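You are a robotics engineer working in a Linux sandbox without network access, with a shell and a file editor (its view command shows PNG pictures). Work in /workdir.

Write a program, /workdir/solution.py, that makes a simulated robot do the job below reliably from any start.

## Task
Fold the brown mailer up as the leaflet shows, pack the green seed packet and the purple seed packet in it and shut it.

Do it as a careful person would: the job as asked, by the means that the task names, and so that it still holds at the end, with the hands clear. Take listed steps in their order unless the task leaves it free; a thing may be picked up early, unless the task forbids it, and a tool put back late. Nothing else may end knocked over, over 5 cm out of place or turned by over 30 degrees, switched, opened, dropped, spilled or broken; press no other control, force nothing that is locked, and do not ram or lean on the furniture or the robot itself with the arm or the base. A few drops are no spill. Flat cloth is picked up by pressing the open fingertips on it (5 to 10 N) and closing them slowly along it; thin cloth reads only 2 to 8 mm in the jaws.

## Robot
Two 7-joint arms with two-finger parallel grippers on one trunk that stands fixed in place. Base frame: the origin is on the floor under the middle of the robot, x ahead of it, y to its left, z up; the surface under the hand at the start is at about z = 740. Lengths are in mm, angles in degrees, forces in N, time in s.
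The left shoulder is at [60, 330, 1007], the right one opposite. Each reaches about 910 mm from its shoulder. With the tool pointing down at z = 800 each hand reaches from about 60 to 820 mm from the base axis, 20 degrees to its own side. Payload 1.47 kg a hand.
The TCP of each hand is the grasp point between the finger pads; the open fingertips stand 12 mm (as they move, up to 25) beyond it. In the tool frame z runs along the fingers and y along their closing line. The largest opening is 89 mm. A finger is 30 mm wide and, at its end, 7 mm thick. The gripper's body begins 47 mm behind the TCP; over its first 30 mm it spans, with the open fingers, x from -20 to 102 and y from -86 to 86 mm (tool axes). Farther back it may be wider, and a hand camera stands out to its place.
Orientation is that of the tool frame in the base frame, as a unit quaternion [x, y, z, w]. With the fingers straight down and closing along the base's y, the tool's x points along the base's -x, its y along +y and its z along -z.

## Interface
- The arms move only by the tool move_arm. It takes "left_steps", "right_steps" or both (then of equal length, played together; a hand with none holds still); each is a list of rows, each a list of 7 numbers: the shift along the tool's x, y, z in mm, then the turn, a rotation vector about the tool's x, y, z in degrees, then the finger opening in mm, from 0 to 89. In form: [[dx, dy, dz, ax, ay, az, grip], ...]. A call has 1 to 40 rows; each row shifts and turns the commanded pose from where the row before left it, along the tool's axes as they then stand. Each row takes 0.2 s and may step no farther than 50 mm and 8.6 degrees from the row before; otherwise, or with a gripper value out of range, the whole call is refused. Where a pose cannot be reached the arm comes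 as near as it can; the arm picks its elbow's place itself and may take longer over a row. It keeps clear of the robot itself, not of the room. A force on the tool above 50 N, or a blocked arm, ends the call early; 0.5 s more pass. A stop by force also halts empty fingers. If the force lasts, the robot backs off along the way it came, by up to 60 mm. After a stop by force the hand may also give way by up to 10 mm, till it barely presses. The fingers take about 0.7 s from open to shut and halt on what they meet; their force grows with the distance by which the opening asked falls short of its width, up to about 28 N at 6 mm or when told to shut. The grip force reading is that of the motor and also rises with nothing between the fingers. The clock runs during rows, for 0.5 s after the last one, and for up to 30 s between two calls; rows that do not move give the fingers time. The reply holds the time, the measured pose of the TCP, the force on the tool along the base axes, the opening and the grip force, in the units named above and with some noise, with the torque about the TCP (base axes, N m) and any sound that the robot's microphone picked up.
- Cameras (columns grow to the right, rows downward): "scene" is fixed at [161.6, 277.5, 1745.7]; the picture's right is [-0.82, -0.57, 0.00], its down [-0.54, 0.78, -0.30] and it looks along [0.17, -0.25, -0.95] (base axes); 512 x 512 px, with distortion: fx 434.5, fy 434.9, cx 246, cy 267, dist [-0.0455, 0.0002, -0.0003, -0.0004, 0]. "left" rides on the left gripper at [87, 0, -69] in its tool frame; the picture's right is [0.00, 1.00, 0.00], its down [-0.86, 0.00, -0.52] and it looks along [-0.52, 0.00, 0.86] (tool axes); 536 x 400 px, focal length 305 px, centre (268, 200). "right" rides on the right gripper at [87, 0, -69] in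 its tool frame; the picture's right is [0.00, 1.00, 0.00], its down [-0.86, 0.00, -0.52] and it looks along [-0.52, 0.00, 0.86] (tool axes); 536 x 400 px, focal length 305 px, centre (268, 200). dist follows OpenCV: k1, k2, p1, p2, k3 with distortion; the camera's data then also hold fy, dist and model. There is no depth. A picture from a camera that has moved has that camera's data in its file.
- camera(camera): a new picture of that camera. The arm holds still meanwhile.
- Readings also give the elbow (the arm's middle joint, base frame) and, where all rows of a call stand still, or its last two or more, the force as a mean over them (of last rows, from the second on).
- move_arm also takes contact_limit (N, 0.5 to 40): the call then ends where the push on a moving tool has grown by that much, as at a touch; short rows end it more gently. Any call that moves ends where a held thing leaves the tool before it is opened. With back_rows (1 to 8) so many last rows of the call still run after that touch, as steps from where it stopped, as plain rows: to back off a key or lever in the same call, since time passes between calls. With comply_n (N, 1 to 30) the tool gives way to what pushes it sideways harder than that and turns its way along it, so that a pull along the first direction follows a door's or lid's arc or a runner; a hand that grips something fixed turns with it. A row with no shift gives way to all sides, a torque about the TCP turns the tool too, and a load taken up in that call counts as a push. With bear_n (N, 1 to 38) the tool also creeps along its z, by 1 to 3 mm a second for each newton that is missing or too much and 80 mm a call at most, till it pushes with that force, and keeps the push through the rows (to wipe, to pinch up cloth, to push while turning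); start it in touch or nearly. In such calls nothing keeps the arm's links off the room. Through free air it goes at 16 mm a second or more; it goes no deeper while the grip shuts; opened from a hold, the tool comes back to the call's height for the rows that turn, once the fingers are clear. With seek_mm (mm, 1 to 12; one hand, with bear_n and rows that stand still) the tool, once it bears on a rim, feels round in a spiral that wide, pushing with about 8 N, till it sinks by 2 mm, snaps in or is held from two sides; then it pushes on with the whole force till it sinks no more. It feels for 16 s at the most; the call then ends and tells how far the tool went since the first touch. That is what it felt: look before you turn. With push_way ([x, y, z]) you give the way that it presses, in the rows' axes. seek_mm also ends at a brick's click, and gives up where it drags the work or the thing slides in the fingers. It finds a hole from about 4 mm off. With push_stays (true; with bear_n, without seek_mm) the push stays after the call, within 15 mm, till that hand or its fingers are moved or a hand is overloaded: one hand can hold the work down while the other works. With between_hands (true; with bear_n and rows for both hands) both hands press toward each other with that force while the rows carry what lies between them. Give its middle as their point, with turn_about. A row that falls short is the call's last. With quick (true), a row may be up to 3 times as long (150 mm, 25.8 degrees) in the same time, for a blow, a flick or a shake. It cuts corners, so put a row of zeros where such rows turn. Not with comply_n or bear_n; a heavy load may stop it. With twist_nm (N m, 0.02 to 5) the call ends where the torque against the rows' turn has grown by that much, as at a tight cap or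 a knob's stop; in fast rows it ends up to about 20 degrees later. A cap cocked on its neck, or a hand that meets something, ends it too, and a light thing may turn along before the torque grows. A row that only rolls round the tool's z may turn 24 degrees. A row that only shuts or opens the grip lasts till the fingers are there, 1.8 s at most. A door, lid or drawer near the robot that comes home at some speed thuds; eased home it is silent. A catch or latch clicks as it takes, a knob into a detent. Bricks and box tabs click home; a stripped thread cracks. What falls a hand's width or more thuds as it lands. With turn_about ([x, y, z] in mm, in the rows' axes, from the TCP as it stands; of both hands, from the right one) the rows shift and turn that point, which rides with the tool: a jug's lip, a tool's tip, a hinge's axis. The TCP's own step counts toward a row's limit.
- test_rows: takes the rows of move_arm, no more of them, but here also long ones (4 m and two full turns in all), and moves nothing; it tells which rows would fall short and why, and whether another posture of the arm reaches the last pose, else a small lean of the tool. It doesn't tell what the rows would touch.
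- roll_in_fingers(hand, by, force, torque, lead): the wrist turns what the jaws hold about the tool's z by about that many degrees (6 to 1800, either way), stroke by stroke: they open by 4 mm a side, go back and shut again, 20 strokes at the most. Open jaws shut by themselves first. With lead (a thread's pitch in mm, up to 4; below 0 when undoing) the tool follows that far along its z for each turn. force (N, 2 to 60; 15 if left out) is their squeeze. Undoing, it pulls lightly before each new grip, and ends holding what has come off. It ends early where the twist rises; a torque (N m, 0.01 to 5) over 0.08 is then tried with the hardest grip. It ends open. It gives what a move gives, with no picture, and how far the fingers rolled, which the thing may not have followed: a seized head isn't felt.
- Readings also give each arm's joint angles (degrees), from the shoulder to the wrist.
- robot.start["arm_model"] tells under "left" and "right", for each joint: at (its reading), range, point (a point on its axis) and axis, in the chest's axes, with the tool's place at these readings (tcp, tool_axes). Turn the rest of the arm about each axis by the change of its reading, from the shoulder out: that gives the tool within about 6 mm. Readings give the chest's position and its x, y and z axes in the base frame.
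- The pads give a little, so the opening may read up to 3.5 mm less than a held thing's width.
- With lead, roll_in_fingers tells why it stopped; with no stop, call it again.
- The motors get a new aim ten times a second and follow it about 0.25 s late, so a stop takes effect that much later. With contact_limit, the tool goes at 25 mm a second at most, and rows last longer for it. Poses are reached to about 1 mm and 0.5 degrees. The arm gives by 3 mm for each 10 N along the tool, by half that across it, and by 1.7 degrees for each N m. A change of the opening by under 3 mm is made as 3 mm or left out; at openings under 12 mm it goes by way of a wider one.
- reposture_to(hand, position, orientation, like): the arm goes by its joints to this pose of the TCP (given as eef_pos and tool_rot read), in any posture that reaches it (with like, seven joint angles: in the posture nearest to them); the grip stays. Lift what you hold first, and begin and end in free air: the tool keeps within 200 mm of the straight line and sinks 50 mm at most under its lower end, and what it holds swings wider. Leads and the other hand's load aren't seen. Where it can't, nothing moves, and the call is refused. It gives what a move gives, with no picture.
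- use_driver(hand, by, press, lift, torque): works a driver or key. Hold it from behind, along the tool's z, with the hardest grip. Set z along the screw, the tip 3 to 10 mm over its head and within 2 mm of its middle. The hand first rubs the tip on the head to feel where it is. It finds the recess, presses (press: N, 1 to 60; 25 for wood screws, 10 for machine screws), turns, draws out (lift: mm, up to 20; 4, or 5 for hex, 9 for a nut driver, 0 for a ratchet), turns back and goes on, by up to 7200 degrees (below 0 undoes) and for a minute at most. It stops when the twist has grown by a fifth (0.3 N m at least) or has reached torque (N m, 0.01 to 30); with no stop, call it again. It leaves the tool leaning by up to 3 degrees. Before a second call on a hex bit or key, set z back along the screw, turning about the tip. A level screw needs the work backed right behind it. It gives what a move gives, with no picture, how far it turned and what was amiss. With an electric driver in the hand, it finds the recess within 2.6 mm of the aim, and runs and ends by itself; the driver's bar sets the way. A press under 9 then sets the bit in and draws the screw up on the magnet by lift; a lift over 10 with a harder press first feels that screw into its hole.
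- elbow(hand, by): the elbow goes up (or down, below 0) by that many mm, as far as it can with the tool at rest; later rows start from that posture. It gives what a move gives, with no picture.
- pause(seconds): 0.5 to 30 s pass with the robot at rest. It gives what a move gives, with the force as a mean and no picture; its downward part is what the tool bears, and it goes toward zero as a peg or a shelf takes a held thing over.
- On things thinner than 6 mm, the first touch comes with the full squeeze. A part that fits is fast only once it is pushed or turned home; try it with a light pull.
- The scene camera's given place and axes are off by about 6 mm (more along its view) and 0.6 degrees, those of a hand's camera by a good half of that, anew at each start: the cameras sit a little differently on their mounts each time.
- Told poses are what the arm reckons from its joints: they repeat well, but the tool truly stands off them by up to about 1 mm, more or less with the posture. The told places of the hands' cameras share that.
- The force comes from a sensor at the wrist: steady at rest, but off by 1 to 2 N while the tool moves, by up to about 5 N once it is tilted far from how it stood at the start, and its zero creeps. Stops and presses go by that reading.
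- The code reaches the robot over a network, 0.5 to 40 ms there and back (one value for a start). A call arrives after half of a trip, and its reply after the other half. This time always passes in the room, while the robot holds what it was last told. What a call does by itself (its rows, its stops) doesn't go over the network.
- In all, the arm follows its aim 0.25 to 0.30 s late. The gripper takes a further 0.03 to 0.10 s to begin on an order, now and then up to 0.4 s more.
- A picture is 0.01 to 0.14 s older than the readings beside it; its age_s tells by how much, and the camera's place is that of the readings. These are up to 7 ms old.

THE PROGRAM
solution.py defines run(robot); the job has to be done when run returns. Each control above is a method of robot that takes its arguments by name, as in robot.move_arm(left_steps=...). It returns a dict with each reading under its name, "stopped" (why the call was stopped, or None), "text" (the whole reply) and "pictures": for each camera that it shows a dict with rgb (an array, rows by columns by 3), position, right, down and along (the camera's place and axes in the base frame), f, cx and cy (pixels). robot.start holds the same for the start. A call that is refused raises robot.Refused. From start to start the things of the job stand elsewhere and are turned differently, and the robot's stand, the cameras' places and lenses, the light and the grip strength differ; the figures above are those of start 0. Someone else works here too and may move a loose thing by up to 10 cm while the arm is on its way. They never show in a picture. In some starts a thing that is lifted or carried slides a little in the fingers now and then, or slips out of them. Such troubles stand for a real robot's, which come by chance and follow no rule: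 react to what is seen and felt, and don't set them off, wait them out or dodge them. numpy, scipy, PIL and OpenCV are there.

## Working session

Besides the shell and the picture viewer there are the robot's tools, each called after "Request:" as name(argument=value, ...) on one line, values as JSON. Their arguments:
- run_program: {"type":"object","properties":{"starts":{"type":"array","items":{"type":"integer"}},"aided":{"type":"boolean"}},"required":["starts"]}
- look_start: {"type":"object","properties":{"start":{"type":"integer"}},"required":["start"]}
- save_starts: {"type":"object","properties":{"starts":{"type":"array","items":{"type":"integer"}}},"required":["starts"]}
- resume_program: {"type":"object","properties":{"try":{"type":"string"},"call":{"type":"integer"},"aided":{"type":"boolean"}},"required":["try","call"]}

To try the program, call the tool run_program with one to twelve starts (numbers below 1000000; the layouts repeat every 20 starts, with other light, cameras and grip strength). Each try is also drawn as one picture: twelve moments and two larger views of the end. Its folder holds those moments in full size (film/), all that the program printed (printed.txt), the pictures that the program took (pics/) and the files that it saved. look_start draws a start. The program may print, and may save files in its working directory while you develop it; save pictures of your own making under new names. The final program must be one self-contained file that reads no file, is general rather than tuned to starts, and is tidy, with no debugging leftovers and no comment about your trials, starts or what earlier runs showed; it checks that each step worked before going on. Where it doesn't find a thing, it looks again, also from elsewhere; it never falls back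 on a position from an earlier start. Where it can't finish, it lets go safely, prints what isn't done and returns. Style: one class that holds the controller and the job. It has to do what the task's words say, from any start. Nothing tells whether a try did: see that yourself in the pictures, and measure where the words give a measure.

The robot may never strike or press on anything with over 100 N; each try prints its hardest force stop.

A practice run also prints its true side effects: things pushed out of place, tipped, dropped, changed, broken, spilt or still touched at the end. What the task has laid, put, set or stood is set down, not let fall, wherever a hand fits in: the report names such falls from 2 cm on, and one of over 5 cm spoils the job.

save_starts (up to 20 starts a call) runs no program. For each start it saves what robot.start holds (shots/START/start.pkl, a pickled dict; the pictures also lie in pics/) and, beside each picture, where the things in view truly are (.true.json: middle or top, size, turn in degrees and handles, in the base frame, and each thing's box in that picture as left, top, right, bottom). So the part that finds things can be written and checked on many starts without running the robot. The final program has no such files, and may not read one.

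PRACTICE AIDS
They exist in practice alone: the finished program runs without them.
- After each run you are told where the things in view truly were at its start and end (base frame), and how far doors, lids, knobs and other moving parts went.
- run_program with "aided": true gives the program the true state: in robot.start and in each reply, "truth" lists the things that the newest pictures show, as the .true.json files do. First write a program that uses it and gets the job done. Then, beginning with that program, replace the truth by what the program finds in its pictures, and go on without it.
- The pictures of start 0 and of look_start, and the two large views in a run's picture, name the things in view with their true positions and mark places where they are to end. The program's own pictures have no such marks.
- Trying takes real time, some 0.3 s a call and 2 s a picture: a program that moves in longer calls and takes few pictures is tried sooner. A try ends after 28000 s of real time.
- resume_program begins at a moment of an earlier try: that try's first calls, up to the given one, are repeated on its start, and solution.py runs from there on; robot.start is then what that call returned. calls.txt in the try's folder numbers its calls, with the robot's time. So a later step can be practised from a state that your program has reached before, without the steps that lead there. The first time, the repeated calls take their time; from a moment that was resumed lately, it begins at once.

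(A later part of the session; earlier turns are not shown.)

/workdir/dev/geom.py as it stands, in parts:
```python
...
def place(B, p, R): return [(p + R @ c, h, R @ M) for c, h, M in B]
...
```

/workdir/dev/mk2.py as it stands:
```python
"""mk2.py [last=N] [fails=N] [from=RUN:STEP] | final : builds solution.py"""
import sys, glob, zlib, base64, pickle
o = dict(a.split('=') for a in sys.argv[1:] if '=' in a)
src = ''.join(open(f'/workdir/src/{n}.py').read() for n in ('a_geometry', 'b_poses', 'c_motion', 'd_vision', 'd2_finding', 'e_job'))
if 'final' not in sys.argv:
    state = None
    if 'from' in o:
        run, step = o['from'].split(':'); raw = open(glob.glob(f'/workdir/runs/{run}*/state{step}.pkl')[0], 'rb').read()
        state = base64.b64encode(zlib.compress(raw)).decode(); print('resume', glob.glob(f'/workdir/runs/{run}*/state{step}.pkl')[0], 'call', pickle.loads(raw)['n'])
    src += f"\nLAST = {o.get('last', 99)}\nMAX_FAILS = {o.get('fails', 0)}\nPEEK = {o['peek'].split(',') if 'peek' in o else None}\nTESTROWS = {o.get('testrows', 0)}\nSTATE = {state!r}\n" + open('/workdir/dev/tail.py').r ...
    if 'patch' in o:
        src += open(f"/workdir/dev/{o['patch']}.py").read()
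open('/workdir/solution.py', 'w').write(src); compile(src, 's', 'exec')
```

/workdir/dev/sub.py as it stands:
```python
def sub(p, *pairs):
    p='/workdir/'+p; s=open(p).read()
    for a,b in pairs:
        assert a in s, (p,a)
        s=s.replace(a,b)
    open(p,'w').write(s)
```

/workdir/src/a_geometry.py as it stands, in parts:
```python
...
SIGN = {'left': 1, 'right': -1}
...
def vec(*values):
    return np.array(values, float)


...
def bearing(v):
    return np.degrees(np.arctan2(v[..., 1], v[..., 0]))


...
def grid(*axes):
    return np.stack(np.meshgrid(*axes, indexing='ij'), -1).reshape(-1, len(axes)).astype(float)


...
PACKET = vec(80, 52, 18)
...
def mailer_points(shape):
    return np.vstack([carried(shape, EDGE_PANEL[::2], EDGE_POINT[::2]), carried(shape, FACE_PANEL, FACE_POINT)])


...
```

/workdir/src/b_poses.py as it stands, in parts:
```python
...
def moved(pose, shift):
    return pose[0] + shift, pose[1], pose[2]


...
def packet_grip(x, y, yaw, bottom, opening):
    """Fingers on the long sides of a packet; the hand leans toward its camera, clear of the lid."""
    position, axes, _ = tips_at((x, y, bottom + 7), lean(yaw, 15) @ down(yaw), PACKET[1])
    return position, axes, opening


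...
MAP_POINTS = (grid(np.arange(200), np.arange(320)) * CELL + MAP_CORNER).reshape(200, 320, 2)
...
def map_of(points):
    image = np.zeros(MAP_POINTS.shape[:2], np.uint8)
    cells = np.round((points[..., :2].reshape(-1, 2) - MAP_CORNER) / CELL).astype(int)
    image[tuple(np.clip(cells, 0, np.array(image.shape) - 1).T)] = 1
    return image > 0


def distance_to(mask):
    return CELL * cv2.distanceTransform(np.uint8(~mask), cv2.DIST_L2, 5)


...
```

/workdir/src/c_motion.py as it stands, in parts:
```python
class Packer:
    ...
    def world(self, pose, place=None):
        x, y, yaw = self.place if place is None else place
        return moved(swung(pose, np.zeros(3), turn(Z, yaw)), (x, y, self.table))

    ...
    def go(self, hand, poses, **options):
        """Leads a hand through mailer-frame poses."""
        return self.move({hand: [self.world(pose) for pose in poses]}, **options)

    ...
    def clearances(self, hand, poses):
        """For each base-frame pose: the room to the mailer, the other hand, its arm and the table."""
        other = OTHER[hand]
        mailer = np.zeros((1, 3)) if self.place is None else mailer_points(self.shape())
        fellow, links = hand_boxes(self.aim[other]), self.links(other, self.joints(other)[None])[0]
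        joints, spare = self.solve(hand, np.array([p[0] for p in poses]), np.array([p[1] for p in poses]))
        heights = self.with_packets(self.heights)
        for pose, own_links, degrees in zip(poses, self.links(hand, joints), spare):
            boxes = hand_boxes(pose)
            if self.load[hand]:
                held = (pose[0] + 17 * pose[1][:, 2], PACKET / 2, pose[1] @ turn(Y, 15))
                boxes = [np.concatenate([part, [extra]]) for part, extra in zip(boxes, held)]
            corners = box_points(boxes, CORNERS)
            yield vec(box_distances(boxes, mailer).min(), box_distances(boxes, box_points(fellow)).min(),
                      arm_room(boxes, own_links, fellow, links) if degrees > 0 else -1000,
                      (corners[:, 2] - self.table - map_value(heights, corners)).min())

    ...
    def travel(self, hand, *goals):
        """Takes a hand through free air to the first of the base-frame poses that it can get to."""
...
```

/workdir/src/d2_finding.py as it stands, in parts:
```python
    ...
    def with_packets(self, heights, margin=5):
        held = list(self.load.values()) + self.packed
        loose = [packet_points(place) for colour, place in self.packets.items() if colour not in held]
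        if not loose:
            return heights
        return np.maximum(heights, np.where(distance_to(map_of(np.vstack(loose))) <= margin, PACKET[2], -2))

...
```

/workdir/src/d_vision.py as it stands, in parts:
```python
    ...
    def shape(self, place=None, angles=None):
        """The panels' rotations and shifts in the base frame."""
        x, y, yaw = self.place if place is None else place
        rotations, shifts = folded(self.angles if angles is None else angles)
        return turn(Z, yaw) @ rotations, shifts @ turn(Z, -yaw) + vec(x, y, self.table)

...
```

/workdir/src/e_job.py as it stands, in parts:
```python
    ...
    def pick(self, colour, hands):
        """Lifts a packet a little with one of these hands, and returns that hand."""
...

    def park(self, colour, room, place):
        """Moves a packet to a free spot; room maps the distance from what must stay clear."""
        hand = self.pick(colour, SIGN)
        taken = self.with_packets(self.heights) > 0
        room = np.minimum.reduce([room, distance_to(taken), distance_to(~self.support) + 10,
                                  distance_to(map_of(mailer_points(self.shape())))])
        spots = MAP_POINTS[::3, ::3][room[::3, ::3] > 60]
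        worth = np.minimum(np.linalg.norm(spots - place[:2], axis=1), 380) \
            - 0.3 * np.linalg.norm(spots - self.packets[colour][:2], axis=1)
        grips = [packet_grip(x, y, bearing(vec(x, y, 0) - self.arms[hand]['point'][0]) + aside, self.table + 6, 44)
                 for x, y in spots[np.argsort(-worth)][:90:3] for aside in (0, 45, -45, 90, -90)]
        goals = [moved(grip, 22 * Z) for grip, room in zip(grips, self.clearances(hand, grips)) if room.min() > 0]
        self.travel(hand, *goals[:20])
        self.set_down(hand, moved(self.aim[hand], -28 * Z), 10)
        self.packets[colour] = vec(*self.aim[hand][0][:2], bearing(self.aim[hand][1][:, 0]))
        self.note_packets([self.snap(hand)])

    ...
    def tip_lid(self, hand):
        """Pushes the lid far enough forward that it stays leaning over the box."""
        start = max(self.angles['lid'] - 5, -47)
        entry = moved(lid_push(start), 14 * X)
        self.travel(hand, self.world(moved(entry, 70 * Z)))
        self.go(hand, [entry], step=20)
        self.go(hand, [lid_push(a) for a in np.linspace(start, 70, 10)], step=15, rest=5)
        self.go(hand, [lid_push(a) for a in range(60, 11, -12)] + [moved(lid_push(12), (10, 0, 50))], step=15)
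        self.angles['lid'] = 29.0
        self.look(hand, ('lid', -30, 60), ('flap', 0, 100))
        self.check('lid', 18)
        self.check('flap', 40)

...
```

```bash
cd /workdir; cp -r src /tmp/src_076; python - <<'E'
exec(open('/workdir/dev/sub.py').read())
sub('src/e_job.py',
('''    def park(self, colour, room, place):
        """Moves a packet to a free spot; room maps the distance from what must stay clear."""
        hand = self.pick(colour, SIGN)
        taken = self.with_packets(self.heights) > 0
        room = np.minimum.reduce([room, distance_to(taken), distance_to(~self.support) + 10,
                                  distance_to(map_of(mailer_points(self.shape())))])
        spots = MAP_POINTS[::3, ::3][room[::3, ::3] > 60]
        worth = np.minimum(np.linalg.norm(spots - place[:2], axis=1), 380) \\
            - 0.3 * np.linalg.norm(spots - self.packets[colour][:2], axis=1)
        grips = [packet_grip(x, y, bearing(vec(x, y, 0) - self.arms[hand]['point'][0]) + aside, self.table + 6, 44)
                 for x, y in spots[np.argsort(-worth)][:90:3] for aside in (0, 45, -45, 90, -90)]
        goals = [moved(grip, 22 * Z) for grip, room in zip(grips, self.clearances(hand, grips)) if room.min() > 0]
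        self.travel(hand, *goals[:20])
''','''    def parking(self, hand, colour, room, place):
        """Poses over free spots for a packet, the best first; room maps the distance from what must stay clear."""
        taken = self.with_packets(self.heights, but=colour) > 0
        room = np.minimum.reduce([room, distance_to(taken), distance_to(~self.support) + 10,
                                  distance_to(map_of(mailer_points(self.shape())))])
        shoulder = self.arms[hand]['point'][0][:2]
        spots = MAP_POINTS[::3, ::3][room[::3, ::3] > 60]
        spots = spots[np.linalg.norm(spots - shoulder, axis=1) < 620]
        worth = np.minimum(np.linalg.norm(spots - place[:2], axis=1), 380) \\
            - 0.3 * np.linalg.norm(spots - self.packets[colour][:2], axis=1)
        grips = [packet_grip(*spot, bearing(spot - shoulder) + aside, self.table + PACKET[2] + 6, 44)
                 for spot in spots[np.argsort(-worth)][:90:3] for aside in (0, 45, -45, 90, -90)]
        return [moved(grip, 4 * Z) for grip, gaps in zip(grips, grips and self.clearances(hand, grips))
                if gaps[[0, 3]].min() > 0 and gaps[2] > -1000]

    def park(self, colour, room, place):
        """Moves a packet out of the way of the mailer, which is to go to a place."""
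        hands = [hand for hand in SIGN if self.parking(hand, colour, room, place)]
        if not hands:
            self.shunned.append(place)
            raise RuntimeError(f'there is no free spot for the {colour} packet')
        hand = self.pick(colour, hands)
        self.travel(hand, *self.parking(hand, colour, room, place)[:20])
'''),
('''        self.travel(hand, self.world(moved(entry, 70 * Z)))
        self.go(hand, [entry], step=20)
        self.go(hand, [lid_push''','''        self.travel(hand, *(self.world(moved(entry, shift)) for shift in (70 * Z, 90 * SIGN[hand] * Y)))
        self.go(hand, [entry], step=20)
        self.go(hand, [lid_push'''))
E
grep -n "def bearing" -A6 src/a_geometry.py; cat src/d_vision.py
```

```text
47:def bearing(v):
48-    return np.degrees(np.arctan2(v[..., 1], v[..., 0]))
49-
50-
51-def turn(axis, angle):
52-    """Rotation matrix about a unit axis, or a stack of them for an array of angles."""
53-    x, y, z = axis

    # ----------------------------------------------------------------------------- seeing

    def snap(self, hand):
        """A picture of a hand's camera, once the arm has settled, with what is needed to measure in it."""
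        self.call('pause', seconds=0.5)
        picture = self.call('camera', camera=hand)['pictures'][hand]
        view = dict(picture, hand=hand, hands=[hand_boxes(self.measured(h)) for h in SIGN],
                    axes=np.array([picture['right'], picture['down'], picture['along']]))
        return self.develop(view)

    def develop(self, view):
        """Adds maps of card, table, the flutes in cut edges and the packets' colours to a view."""
        rgb = cv2.GaussianBlur(np.float32(view['rgb']), (0, 0), 0.7) * self.white[view['hand']]
        red, green, blue = cv2.split(np.float32(rgb))
        light = red + green + blue + 1
        warmth, greenness = (red - blue) / light, green / light
        plain = (greenness > 0.29) & (greenness < 0.43) & (light > 90)
        slope_y, slope_x = np.gradient(np.log(light + 40))
        a, b, c = (cv2.GaussianBlur(q, (0, 0), 1.6) for q in (slope_x ** 2, slope_x * slope_y, slope_y ** 2))
        corners = np.sqrt(np.maximum((a + c) / 2 - np.hypot((a - c) / 2, b), 0))
        view.update(warmth=warmth,
                    card=np.float32(plain & (warmth > 0.08)),
                    table=np.float32(plain & (warmth < -0.04) & (blue - red > 9)),
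                    flutes=np.float32(np.clip(corners / 0.04 - 0.25, 0, 2)),
                    green=np.float32((green > 1.1 * red + 5) & (green > 1.15 * blue + 5) & (light > 80)),
                    purple=np.float32((red > 1.03 * green + 3) & (blue > 1.1 * green + 8) & (light > 60)))
        return view

    def project(self, view, points, mount=None):
        """Pixels of base-frame points; mount holds the camera's small shift and turn."""
        mount = self.mount[view['hand']] if mount is None else mount
        seen = (points - view['position']) @ view['axes'].T
        seen = seen + np.cross(np.radians(mount[3:]), seen) + mount[:3]
        x, y = np.moveaxis(np.clip(seen[..., :2] / np.maximum(seen[..., 2:], 1e-3), -2, 2), -1, 0)
        if view.get('dist') is not None:
            k1, k2, p1, p2, k3 = view['dist']
            r2 = x * x + y * y
            grow = 1 + r2 * (k1 + r2 * (k2 + r2 * k3))
            x, y = (x * grow + 2 * p1 * x * y + p2 * (r2 + 2 * x * x),
                    y * grow + 2 * p2 * x * y + p1 * (r2 + 2 * y * y))
        return np.stack([x * view['f'] + view['cx'], y * view.get('fy', view['f']) + view['cy']], -1) - 0.5

    def shape(self, place=None, angles=None):
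        """The panels' rotations and shifts in the base frame."""
        x, y, yaw = self.place if place is None else place
        rotations, shifts = folded(self.angles if angles is None else angles)
        return turn(Z, yaw) @ rotations, shifts @ turn(Z, -yaw) + vec(x, y, self.table)

    def edges(self, view, shape, among=slice(None)):
        """The outline samples that a view shows: those against the table, and fluted ones facing it.

        Returns their panels, flat points, pixels, outward directions in the picture, and which of
        them stand against the table.
        """
        panels, flat = EDGE_PANEL[among], EDGE_POINT[among]
        eye, points = vec(*view['position']), carried(shape, panels, flat)
        outward, face = np.einsum('nij,nj->ni', shape[0][panels], EDGE_NORMAL[among]), shape[0][panels, :, 2]
        distance, rays = np.linalg.norm(points - eye, axis=1), unit(points - eye)
        across = unit(np.cross(np.cross(face, outward), rays))
        across *= np.where(dot(across, outward) < 0, -1, 1)[:, None]
        behind = card_depth(shape, eye, unit(points + 4.5 * across - eye))
        fluted = EDGE_FLUTED[among] & (dot(outward, rays) < -0.7) & (behind > distance + 8) & (distance > 120)
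        free = np.isinf(behind) & ~fluted
        shown = (free | fluted) & (card_depth(shape, eye, rays) > distance - 5)
        for boxes in view['hands']:
            shown &= box_depth(boxes, eye, rays, 3) > distance
        flat = flat + np.outer(free * np.sign(dot(across, face)), Z * CARD / 2)
        points = carried(shape, panels, flat)
        pixels = self.project(view, points)
        shown &= np.all((pixels > 6) & (pixels < vec(*view['flutes'].shape[::-1]) - 7), axis=1)
        normals = unit(self.project(view, points + across) - pixels)
        return panels[shown], flat[shown], pixels[shown], normals[shown], free[shown]

    @staticmethod
    def match_edges(view, pixels, normals, free, span):
        """How far out from each pixel the picture's edge lies, and whether there is one."""
        steps = np.arange(-span - 3, span + 3.1, 0.5)
        line = pixels[:, None] + steps[:, None] * normals[:, None]
        warmth, card, table, flutes = (sample(view[key], line) for key in ('warmth', 'card', 'table', 'flutes'))
        border = np.clip((warmth[:, 4:-8] - warmth[:, 8:-4]) / 0.16, 0, None) * card[:, :-12] * table[:, 12:]
        strength = np.where(free[:, None], border, flutes[:, 6:-6])
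        steps = steps[6:-6]
        best = (strength * (1 - 0.4 * np.abs(steps) / span)).argmax(1)
        weight = strength ** 2 * (np.abs(steps - steps[best, None]) <= 1.5) + 1e-9
        return weight @ steps / weight.sum(1), strength[np.arange(len(best)), best] > 0.3

    def fit(self, views, spans=(9, 5, 3), calibrate=False):
        """Adjusts the mailer's place and fold angles, or the camera mounts, to the views' edges.

        Returns the share of the edges in view that the pictures bear out.
        """
        bent = [n for n in NAMES if self.angles[n] or (n == 'lid' and self.angles['back wall'])]
        names = [] if calibrate else [n for n in bent if n not in self.locked]
        hands = list(SIGN) if calibrate else []
        values = np.r_[self.place, [self.angles[n] for n in names], np.ravel([self.mount[h] for h in hands])]
        prior = np.r_[values[:3 + len(names)], np.zeros(6 * len(hands))]
        leeway = np.r_[50, 50, 30, [2.5] * len(names), [3, 3, 6, 0.4, 0.4, 0.4] * len(hands)]

        def unpack(v):
            return (v[:3], {**self.angles, **dict(zip(names, v[3:]))},
                    {**self.mount, **dict(zip(hands, v[3 + len(names):].reshape(-1, 6)))})

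        def misses(v):
            place, angles, mount = unpack(v)
            shape = self.shape(place, angles)
            return np.concatenate([
                dot(self.project(view, carried(shape, panels, flat), mount[view['hand']]) - targets, normals)
                for view, panels, flat, targets, normals in matches])

        for span in spans:
            matches, expected = [], 0
            for view in views:
                panels, flat, pixels, normals, free = self.edges(view, self.shape())
                offset, found = self.match_edges(view, pixels, normals, free, span)
                targets = pixels + offset[:, None] * normals
                matches.append((view, panels[found], flat[found], targets[found], normals[found]))
                known = sum(sample(view[key], pixels + 4 * normals) for key in ('card', 'table')) > 0.5
                expected += (found | known).sum()
            miss = misses(values)
            if len(miss) < 30:
                return 0.0
            slopes = np.column_stack([(misses(values + 0.01 * e) - miss) / 0.01 for e in np.eye(len(values))])
            change = np.zeros(len(values))
            for width in np.linspace(span, span / 3, 6):
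                weight = 0.3 / (1 + ((miss + slopes @ change) / width) ** 2) ** 2
                change = np.linalg.solve(slopes.T * weight @ slopes + np.diag(leeway ** -2.0),
                                         (prior - values) / leeway ** 2 - slopes.T * weight @ miss)
            values = values + change
            self.place, self.angles, self.mount = unpack(values)
        return (np.abs(misses(values)) < 1.5).sum() / expected

    def search(self, views, middle, extent):
        """Moves the mailer to the place within middle +- extent where it covers card best."""
        points = carried(folded(self.angles), FACE_PANEL[::2], FACE_POINT[::2])
        maps = [cv2.blur(1.5 * view['card'] - 0.5 * view['table'] - 0.5, (7, 7)) for view in views]
        for extent, step in ((extent, (20, 20, 12)), ((20, 20, 12), (5, 5, 3))):
            places = middle + grid(*(np.arange(-e, e + 1, s) for e, s in zip(extent, step)))
            scores = [sum(sample(image, self.project(view, spread(points, part) + self.table * Z), -0.4).sum(1)
                          for view, image in zip(views, maps))
                      for part in np.array_split(places, len(places) // 2000 + 1)]
            middle = places[np.concatenate(scores).argmax()]
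        self.place = vec(*middle[:2], wrap(middle[2]))

    def silhouette(self, view, solids):
        """The pixels covered by convex solids, each given by its corners."""
        covered = np.zeros(view['card'].shape, np.uint8)
        for corners in solids:
            cv2.fillConvexPoly(covered, cv2.convexHull(np.int32(16 * self.project(view, corners))), 1, shift=4)
        return covered > 0

    def scan(self, view, name, low, high):
        """Sets a fold's angle to the one between low and high that the view bears out best."""
        hands = np.vstack([box_points(boxes, CORNERS) for boxes in view['hands']]).reshape(-1, 8, 3)
        ahead = ((hands - view['position']) @ view['axes'][2]).min(1) > 10
        evidence = (2 * view['card'] - 1) * ~self.silhouette(view, hands[ahead])
        among = np.isin(EDGE_PANEL, hanging_on(name))
        angles, scores = np.arange(low, high + 1, 2.0), []
        for angle in angles:
            shape = self.shape(angles={**self.angles, name: angle})
            _, _, pixels, _, free = self.edges(view, shape, among)
            flutes = np.minimum(sample(view['flutes'], pixels[~free]), 1) - 0.5
            covered = self.silhouette(view, [corners @ rotation.T + shift
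                                             for corners, rotation, shift in zip(PANEL_CORNERS, *shape)])
            scores.append(flutes.sum() + evidence[covered].sum() / 20 - 0.03 * abs(angle - self.angles[name]))
        self.angles[name] = angles[np.argmax(scores)]
```

```bash
cd /workdir; cat src/a_geometry.py
```

```text
"""Folds a roll-end mailer from its flat blank, packs two seed packets in it and shuts it.

Lengths are in mm, angles in degrees, forces in N. A hand pose is a tuple (TCP, tool axes,
finger opening). The mailer frame has its origin on the table under the middle of the base
panel, with u toward the lid, v to the left and z up; a place is its (x, y, yaw) on the table.
"""
import re
from contextlib import suppress

import cv2
import numpy as np
from scipy.optimize import minimize
from scipy.spatial.transform import Rotation

SIGN = {'left': 1, 'right': -1}
OTHER = {'left': 'right', 'right': 'left'}
COLOURS = ('green', 'purple')
X, Y, Z = np.eye(3)


# ------------------------------------------------------------------------------- geometry

def vec(*values):
    return np.array(values, float)


def sind(angle):
    return np.sin(np.radians(angle))


def cosd(angle):
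    return np.cos(np.radians(angle))


def unit(v):
    return v / np.maximum(np.linalg.norm(v, axis=-1, keepdims=True), 1e-9)


def dot(a, b):
    return (a * b).sum(-1)


def wrap(angle):
    return (angle + 180) % 360 - 180


def bearing(v):
    return np.degrees(np.arctan2(v[..., 1], v[..., 0]))


def turn(axis, angle):
    """Rotation matrix about a unit axis, or a stack of them for an array of angles."""
    x, y, z = axis
    cross = np.array([[0, -z, y], [z, 0, -x], [-y, x, 0]], float)
    angle = np.asarray(angle, float)[..., None, None]
    return np.eye(3) + sind(angle) * cross + (1 - cosd(angle)) * (cross @ cross)


def turn_between(a, b):
    """Rotation vector, in the axes a, that leads from the axes a to the axes b."""
    return Rotation.from_matrix(a.T @ b).as_rotvec(degrees=True)


def between(start, goal, count):
    """Poses in equal steps from start (left out) to goal, all with the goal's opening."""
    twist = turn_between(start[1], goal[1])
    return [(start[0] + k * (goal[0] - start[0]),
             start[1] @ Rotation.from_rotvec(k * twist, degrees=True).as_matrix(), goal[2])
            for k in np.arange(1, count + 1) / count]


def steps_between(start, goal, step, sweep):
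    """How many steps of at most that many mm and degrees lead from one pose to another."""
    return int(max(np.linalg.norm(goal[0] - start[0]) / step,
                   np.linalg.norm(turn_between(start[1], goal[1])) / sweep) - 1e-6) + 1


def rows_through(poses):
    """The rows of move_arm that lead from the first pose through the others."""
    return [[*map(float, a[1].T @ (b[0] - a[0])), *map(float, turn_between(a[1], b[1])), float(b[2])]
            for a, b in zip(poses, poses[1:])]


def grid(*axes):
    return np.stack(np.meshgrid(*axes, indexing='ij'), -1).reshape(-1, len(axes)).astype(float)


def spread(points, places):
    """Mailer-frame points as they lie at each of the places, z counted from the table."""
    places = np.atleast_2d(places)
    return points @ turn(Z, -places[:, 2]) + (places * (1, 1, 0))[:, None]


def apart(places, place):
    """How far places lie from another, a degree counting as much as 2.5 mm."""
    return np.linalg.norm((places - place) * (1, 1, 2.5), axis=-1)


def sample(image, pixels, outside=0):
    """Interpolated values of an image at an array of (column, row) points."""
    flat = pixels.reshape(-1, 2).astype(np.float32)
    padded = np.pad(flat, ((0, 1000 - len(flat) % 1000), (0, 0))).reshape(-1, 1000, 2)
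    values = cv2.remap(image, padded, None, cv2.INTER_LINEAR, borderValue=outside)
    return values.reshape(-1)[:len(flat)].reshape(pixels.shape[:-1])


# ----------------------------------------------------------------------------- the mailer

def cut_pattern():
    """Panels of the blank: name -> (parent, point on the hinge, hinge axis, flat outline)."""
    def mirrored(half):
        return half + [(u, -v) for u, v in half[::-1]]

    panels = {
        'base': (None, (0, 0), X, mirrored([(-49, 78.5), (49, 78.5)])),
        'front wall': ('base', (-49, 0), Y,
                       mirrored([(-49, 75), (-109, 75), (-109, 10.5), (-101.5, 7.5), (-99, 2)])),
        'back wall': ('base', (49, 0), -Y, mirrored([(49, 75), (110, 75)])),
        'lid': ('back wall', (110, 0), -Y, mirrored([(110, 67), (204.5, 67)])),
        'flap': ('lid', (204.5, 0), -Y,
                 mirrored([(204.5, 62), (239, 62), (248, 59), (254.5, 51.5), (257.5, 42)])),
    }
    ear = [(52, 75), (52, 115), (55, 119), (91.5, 119), (106.5, 93), (107, 75)]
    wing = [(113, 67), (113.5, 77), (119.5, 90), (133, 104.5), (151, 118), (178.5, 118), (197, 67)]
    for side, s in SIGN.items():
        for name, parent, hinge, outline in (
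                ('front ear', 'front wall', 75, [(-u, v) for u, v in ear]),
                ('back ear', 'back wall', 75, ear),
                ('wall', 'base', 78.5, [(-50, 78.5), (50, 78.5), (50, 139.5), (-50, 139.5)]),
                ('rim', side + ' wall', 139.5, [(-46, 139.5), (46, 139.5), (46, 146), (-46, 146)]),
                ('inner wall', side + ' rim', 146, [(-46, 146), (46, 146), (43, 204), (-43, 204)]),
                ('wing', 'lid', 67, wing)):
            panels[f'{side} {name}'] = (parent, (0, s * hinge), s * X, [(u, s * v) for u, v in outline])
    return panels


CARD = 3.0
PANELS = cut_pattern()
NAMES = list(PANELS)
PANEL_CORNERS = [np.array([(u, v, z) for u, v in outline for z in (0, CARD)]) for *_, outline in PANELS.values()]
PLAN_CORNER = vec(-115, -210)
PACKET = vec(80, 52, 18)
LATCHED = 74  # a side whose tab is not in its slot springs back far below this angle
TUCKED = 68  # and a lid whose flap is not inside the box, below this


def draw_plan():
    """The flat blank as a 1 mm map of panel numbers, -1 beside the card."""
    plan = np.full((420, 380), -1, np.int32)
    for number, (*_, outline) in enumerate(PANELS.values()):
        cv2.fillPoly(plan, [np.round(outline - PLAN_CORNER).astype(np.int32)], number)
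    return plan


PLAN = draw_plan()


def panel_at(flat):
    column, row = np.moveaxis(np.round(flat[..., :2] - PLAN_CORNER), -1, 0)
    return PLAN[np.clip(row, 0, 419).astype(int), np.clip(column, 0, 379).astype(int)]


def outline_samples():
    """Points along all panels' edges: panel number, flat point, outward normal, flutes showing."""
    found = []
    for number, (*_, outline) in enumerate(PANELS.values()):
        corners = np.c_[outline, np.full(len(outline), CARD / 2)]
        way_round = np.sign(cv2.contourArea(np.float32(outline), True))
        for a, b in zip(corners, np.roll(corners, -1, 0)):
            count = max(1, round(np.linalg.norm(b - a) / 5))
            normal = way_round * np.cross(unit(b - a), Z)
            found += [(number, a + (b - a) * (k + 0.5) / count, normal) for k in range(count)]
    numbers, points, normals = map(np.array, zip(*found))
    return numbers, points, normals, (panel_at(points + 1.6 * normals) < 0) & (np.abs(normals[:, 0]) > 0.7)


def face_samples(spacing):
    """Points all over the panels: panel number, flat point."""
    points = grid(np.arange(-105, 260, spacing), np.arange(-200, 205, spacing), [CARD / 2])
    numbers = panel_at(points)
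    return numbers[numbers >= 0], points[numbers >= 0]


EDGE_PANEL, EDGE_POINT, EDGE_NORMAL, EDGE_FLUTED = outline_samples()
FACE_PANEL, FACE_POINT = face_samples(16)


def folded(angles):
    """Rotations and shifts that take each panel from the flat blank to the given fold angles."""
    rotations, shifts = [np.eye(3)], [np.zeros(3)]
    for name in NAMES[1:]:
        parent, hinge, axis, _ = PANELS[name]
        rotation, shift = rotations[NAMES.index(parent)], shifts[NAMES.index(parent)]
        bend, hinge = turn(axis, angles.get(name, 0)), vec(*hinge, CARD / 2)
        rotations.append(rotation @ bend)
        shifts.append(rotation @ (hinge - bend @ hinge) + shift)
    return np.array(rotations), np.array(shifts)


def carried(shape, numbers, flat_points):
    rotations, shifts = shape
    return np.einsum('nij,nj->ni', rotations[numbers], flat_points) + shifts[numbers]


def mailer_points(shape):
    return np.vstack([carried(shape, EDGE_PANEL[::2], EDGE_POINT[::2]), carried(shape, FACE_PANEL, FACE_POINT)])


def hanging_on(name):
    """Numbers of a panel and of all that are hinged to it further out."""
    return [NAMES.index(name)] + [n for child in NAMES if PANELS[child][0] == name for n in hanging_on(child)]


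def card_depth(shape, eye, rays):
    """How far each ray runs from the eye till it meets card; infinite where it meets none."""
    rotations, shifts = shape
    origin = np.einsum('kji,kj->ki', rotations, eye - shifts)[:, None]
    rays = rays @ rotations
    depth = (CARD / 2 - origin[..., 2]) / (rays[..., 2] + 1e-9)
    hit = panel_at(origin + depth[..., None] * rays) == np.arange(len(NAMES))[:, None]
    return np.where(hit & (depth > 0), depth, np.inf).min(0)


# ------------------------------------------------------------------------------- the hand

CAMERA_AT = vec(87, 0, -69)
CAMERA_AXES = np.array([Y, (-cosd(31), 0, -sind(31)), (-sind(31), 0, cosd(31))])
LINK_RADII = vec(58, 45, 45, 48, 50, 50, 42, 60, 65, 68, 68)  # of the balls that stand for an arm
CORNERS = grid((-1, 1), (-1, 1), (-1, 1))
SKIN = np.array([p for p in grid((-1, 0, 1), (-1, 0, 1), (-1, -0.5, 0, 0.5, 1)) if abs(p).max() == 1])


def reach(opening):
    """How far the fingertips stand beyond the TCP."""
    return np.sqrt(55 ** 2 - (opening / 2 - 9) ** 2) - 30


def hand_boxes(pose):
    """The hand at a pose as boxes (middles, half sizes, axes); the last is the camera."""
    def bar(start, end, half_x, half_y):
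        along = vec(0, *end) - vec(0, *start)
        axes = np.column_stack([X, np.cross(unit(along), X), unit(along)])
        return vec(0, *start) + along / 2, (half_x, half_y, np.linalg.norm(along) / 2), axes

    position, axes, opening = pose
    tip, half, square = reach(opening), opening / 2, np.eye(3)
    knuckle_y = np.interp(opening, (0, 45, 89), (46, 65, 79))
    knuckle_z = np.interp(opening, (0, 45, 89), (-38, -50, -68))
    boxes = []
    for s in (-1, 1):
        boxes += [((0, s * (half + 3), tip - 20), (15.5, 3, 20), square),
                  ((0, s * (half + 6), tip - 26), (15.5, 6, 18), square),
                  bar((s * (half + 9), tip - 44), (s * (half + 28), tip - 63), 15, 7),
                  bar((s * (half + 9), tip - 44), (s * 20, -76), 14, 6),
                  bar((s * (half + 24), tip - 61), (s * (knuckle_y + 3), knuckle_z), 7, 6),
                  bar((s * knuckle_y, knuckle_z + 4), (s * 40, -88), 7, 6)]
    boxes += [((4, 0, -70), (25, 50, 23), square), ((1, 0, -122), (35, 48, 30), square),
              ((-46, 0, -101), (13, 17, 22), square), ((0, 0, -215), (38, 38, 65), square),
              ((55, 0, -110), (6, 6, 29), turn(Y, 59)), ((88, 0, -84), (15, 15, 15), turn(Y, -31))]
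    middles, sizes, turns = (np.array(part, float) for part in zip(*boxes))
    return position + middles @ axes.T, sizes, axes @ turns


def box_points(boxes, pattern=SKIN):
    middles, sizes, axes = boxes
    return (middles[:, None] + (pattern * sizes[:, None]) @ axes.transpose(0, 2, 1)).reshape(-1, 3)


def box_distances(boxes, points):
    """Distance of each point from the nearest box; below zero inside one."""
    middles, sizes, axes = boxes
    beyond = np.abs((points.reshape(-1, 3) - middles[:, None]) @ axes) - sizes[:, None]
    distances = np.linalg.norm(np.maximum(beyond, 0), axis=-1) + np.minimum(beyond.max(-1), 0)
    return distances.min(0).reshape(points.shape[:-1])


def arm_room(boxes, links, other_boxes, other_links):
    """Room between each arm's links and the other arm with its hand."""
    gaps = (np.linalg.norm(links[..., None, :] - other_links[..., None, :, :], axis=-1) - LINK_RADII).min(-1)
    return (np.min([gaps, box_distances(boxes, other_links), box_distances(other_boxes, links)], 0) - LINK_RADII).min(-1)


def box_depth(boxes, eye, rays, margin):
    """How far each ray runs from the eye till it meets one of the boxes, grown by a margin."""
    middles, sizes, axes = boxes
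    origin, rays = (eye - middles[:, None]) @ axes, rays @ axes + 1e-9
    a, b = (-sizes[:, None] - margin - origin) / rays, (sizes[:, None] + margin - origin) / rays
    enter, leave = np.minimum(a, b).max(-1), np.maximum(a, b).min(-1)
    return np.where((enter < leave) & (enter > 0), enter, np.inf).min(0)
```

```bash
cd /workdir; python - <<'E'
exec(open('/workdir/dev/sub.py').read())
sub('src/e_job.py',
('''self.with_packets(self.heights, but=colour) > 0''','''self.with_packets(self.heights) > 0'''),
('''+ aside, self.table + PACKET[2] + 6, 44)''','''+ aside, self.table + 6, 44)'''),
('''        return [moved(grip, 4 * Z) for grip, gaps in zip(grips, grips and self.clearances(hand, grips))
                if gaps[[0, 3]].min() > 0 and gaps[2] > -1000]
''','''        return [moved(grip, 22 * Z) for grip, gaps in zip(grips, grips and self.clearances(hand, grips))
                if (gaps > (0, -np.inf, UNREACHABLE, 0)).all()]
'''))
sub('src/c_motion.py',('if degrees > 0 else -1000,','if degrees > 0 else UNREACHABLE,'))
sub('src/a_geometry.py',("CORNERS = grid((-1, 1), (-1, 1), (-1, 1))\n","UNREACHABLE = -1000  # the room that an arm has at a pose which it cannot take\nCORNERS = grid((-1, 1), (-1, 1), (-1, 1))\n"))
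E
cat dev/dryall.sh; sed -n 1,200p dev/dry3.py | head -150
```

```text
export OMP_NUM_THREADS=1 OPENBLAS_NUM_THREADS=1; cd /workdir
A=""; B=""; i=0; for s in ${@:-0 1 2 3 4 5 6 7 8 9 10 11 12 13 14 15 16 17 18 19}; do if [ $((i%2)) = 0 ]; then A="$A $s"; else B="$B $s"; fi; i=$((i+1)); done
python dev/dry3.py $A > /tmp/a.txt 2>&1 & python dev/dry3.py $B > /tmp/b.txt 2>&1; wait; cat /tmp/a.txt /tmp/b.txt | sed 's/\. / /g; s/\.\]/]/g; s/  */ /g; s/<<module>//g' | tr -d "'" | cut -c1-330
exec(open('/workdir/dev/dry2.py').read())
import inspect, traceback
SH={0:(0,0),1:(0,-200),2:(100,-100),3:(0,-200),4:(0,-100),5:(50,0),6:(0,-150),7:(0,0),8:(50,0),9:(0,-100),10:(50,-200),11:(50,-150),12:(100,-50),13:(0,-200),14:(50,-150),15:(50,-200),16:(100,-50),17:(100,-100),18:(100,-100),19:(100,0)}
def layout(s):
    things=[t for f in glob.glob(f'/workdir/shots/{s}/pics/*.true.json') for t in json.load(open(f))['things']]
    m=[t for t in things if t['name']=='brown mailer'][0]; P={tuple(t['centre'][:2]):t['yaw']+90 for t in things if t['name']=='seed packet'}
    d=SH[s]
    for t in things:
        if t['name']=='drive brush': d=(t['centre'][0]-436,t['centre'][1]+173)
    return vec(*m['centre'][:2],wrap(m['yaw']+90)),[vec(*k,v) for k,v in P.items()],d
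class F2(Fake):
    def width(s,h,g):
        if g==44: return 52
        if g==0: return 10 if s.c.duty[h] is None and 'fold_side' in s.where else 3
        return g
    def move_arm(s,left_steps=None,right_steps=None,**k):
        s.where=[f.function for f in inspect.stack(0)[1:9] if f.function not in('move','go','nudge','ease','travel','<module>')]
        r=None; t=s.t+.5+.2*len(left_steps or right_steps)
        n=len(left_steps or right_steps)
        for i in range(0,n,3):
            r=super().move_arm(left_steps and left_steps[i:i+3],right_steps and right_steps[i:i+3])
            B={h:hand_boxes(s.P[h]) for h in SIGN}; L={h:s.c.links(h,s.q[h][None])[0] for h in SIGN}
            gap=min(box_distances(B['left'],box_points(B['right'])).min(),box_distances(B['right'],box_points(B['left'])).min())
            arm=arm_room(B['left'],L['left'],B['right'],L['right'])
            pts=np.vstack([box_points(b,CORNERS) for b in B.values()]); H=map_value(s.c.heights,pts); ob=(pts[:,2]-740-H)[H>0].min(initial=99)
            for key,v in (('gap',gap),('arm',arm),('obst',ob)):
                if v<s.mins.get(key,(1e9,))[0]: s.mins[key]=(round(v),'<'.join(s.where[:3]))
        s.t=t; return r
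class Dry(Packer):
    def glance(s,h,*f): return True
    def bear(s,*a,**k): pass
    def hold(s,*a): super().hold(*a); return -0.9
    def snap(s,h): return None
    def seat_tab(s,h): super().seat_tab(h); s.clicked=True
    def note_packets(s,v):
        for c in COLOURS: s.packets.setdefault(c,s.place.copy())
    def find_packet(s,v,c,b=0): return [(1,s.packets[c])]
    def seat_in_hand(s,h): return np.zeros(2)
    def lift_edge(s,*a): super().lift_edge(*a); return True
    def travel(s,h,*g):
        try: super().travel(h,*g)
        except RuntimeError:
            for goal in g[:2]:
                print('   from',s.local(s.aim[h])[0],s.joints(h),'to',s.local(goal)[0],s.solve(h,goal[0][None],goal[1][None]),*s.clearances(h,[s.aim[h],goal]),'other',s.local(s.aim[OTHER[h]])[0],s.duty)
            raise
    def bring(s,p): s.notes.append(f'bring{p}{"".join(h[0] for h in s.carriers(p))}'); super().bring(p)
    def station(s,*a): t=time.time(); h=super().station(*a); s.notes.append(f'{a[0]}:{h[0]}'); return h
    def park(s,c,*a): p=s.packets[c]; super().park(c,*a); s.notes.append(f'PARK{p}->{s.packets[c]}')
def make(n):
    place,P,d=layout(n); c=Dry(F2(pickle.load(open(f'/workdir/shots/{n}/start.pkl','rb')))); c.robot.attach(c); c.robot.where=[]; c.robot.mins={}
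    st=pickle.load(open(glob.glob('/workdir/runs/042_start0/state1.pkl')[0],'rb'))
    for h in SIGN: c.straighten(h,c.home(h)); c.robot.P[h]=list(c.aim[h])
    sh=lambda a: np.roll(a,(round(d[0]/5),round(d[1]/5)),(0,1))
    c.blocked,c.support=sh(st['blocked']),sh(st['support']); c.blocked[:30]=False; c.heights=c.height_map(0); c.place=place
    c.packets=dict(zip(COLOURS,P+[vec(600,-60+d[1],0),vec(300,-60+d[1],0)])); c.notes=[]; return c,d,len(P)
if __name__=='__main__':
  for n in map(int,sys.argv[1:]):
    c,d,k=make(n); t0=time.time(); print(f'--- {n} {c.place}',end='')
    try:
        for title,step in c.steps()[1:]: step(0)
    except Exception as e:
        print('  FAIL',title,str(e),' < '.join(f'{f.name}:{f.lineno}' for f in traceback.extract_tb(e.__traceback__)[:0:-1]))
    print('  ',' '.join(c.notes).replace('bring',''),end=''); print('  ',{k:v for k,v in c.robot.mins.items() if v[0]<{'gap':5,'arm':10,'obst':-10}[k]},f't={c.robot.t:.0f} cpu={time.time()-t0:.0f}',flush=True)
```

```bash
cd /workdir; nproc; time bash dev/dryall.sh 1 3 4 6 10 13; python dev/mk2.py fails=5
```

```text
2
--- 1 [348 59 -11] IK right 1 3 [ 22.8 58 0 22.7 14.7 113.3 137.1] [call, move, travel, travel]
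 front:r [355 55 0]l back:l [355 70 0]l ears:r [385 55 -10]l ears:l PARK[ 435 -174 238]->[ 395.6 -258.8 12 ] [520 100 -20]l side:r [550 -20 30]l side:l [550 70 10]r pack:r pack:r [490 25 10]l lid:r wing:l lid:r {} t=799 cpu=41
--- 4 [373 126 12] front:r back:l [400 145 10]l ears:r [400 145 0]l ears:l [400 205 -40]l side:l [400 205 -10]l side:r pack:r pack:r [400 115 20]l lid:r wing:l lid:r {arm: (4, call<set_grip<pinch)} t=760 cpu=31
--- 10 [436 16 -13] front:r [400 25 0]l back:l ears:r [415 25 0]l ears:l [475 85 -20]r side:r [535 -5 30]l side:l [550 70 10]r pack:r pack:r [550 55 10]l lid:l wing:r lid:l {} t=753 cpu=33
--- 3 [352 25 36] [355 25 20]lr front:l [355 25 10]r back:r [415 25 0]r ears:l ears:r [475 85 -20]l side:r [550 -20 30]l side:l [550 70 10]r pack:r pack:r [490 25 10]l lid:r wing:l lid:r {obst: (-35, call<pick<pack)} t=783 cpu=33
--- 6 [354 115 -20] IK right 1 10 [ 58.7 22.8 0 127.3 -35.6 6.3 -136.6] [call, move, stand_side_up, fold_side]
 [355 100 -20]lr front:r [355 100 0]l back:l [370 100 0]l ears:r [400 100 0]l ears:l [475 100 -20]r side:r [400 175 -40]l side:l pack:r pack:r [430 100 10]l lid:r wing:l lid:r {} t=783 cpu=32
--- 13 [366 72 10] [370 70 0]lr front:r back:l [385 70 0]l ears:r [415 55 0]l ears:l [475 85 -20]r side:r [550 -20 30]l side:l [550 70 10]r pack:r pack:r [490 25 10]l lid:r wing:l lid:r {obst: (-13, call<set_grip<pick)} t=797 cpu=32
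real	1m45.842s
user	3m4.461s
sys	0m15.131s
```

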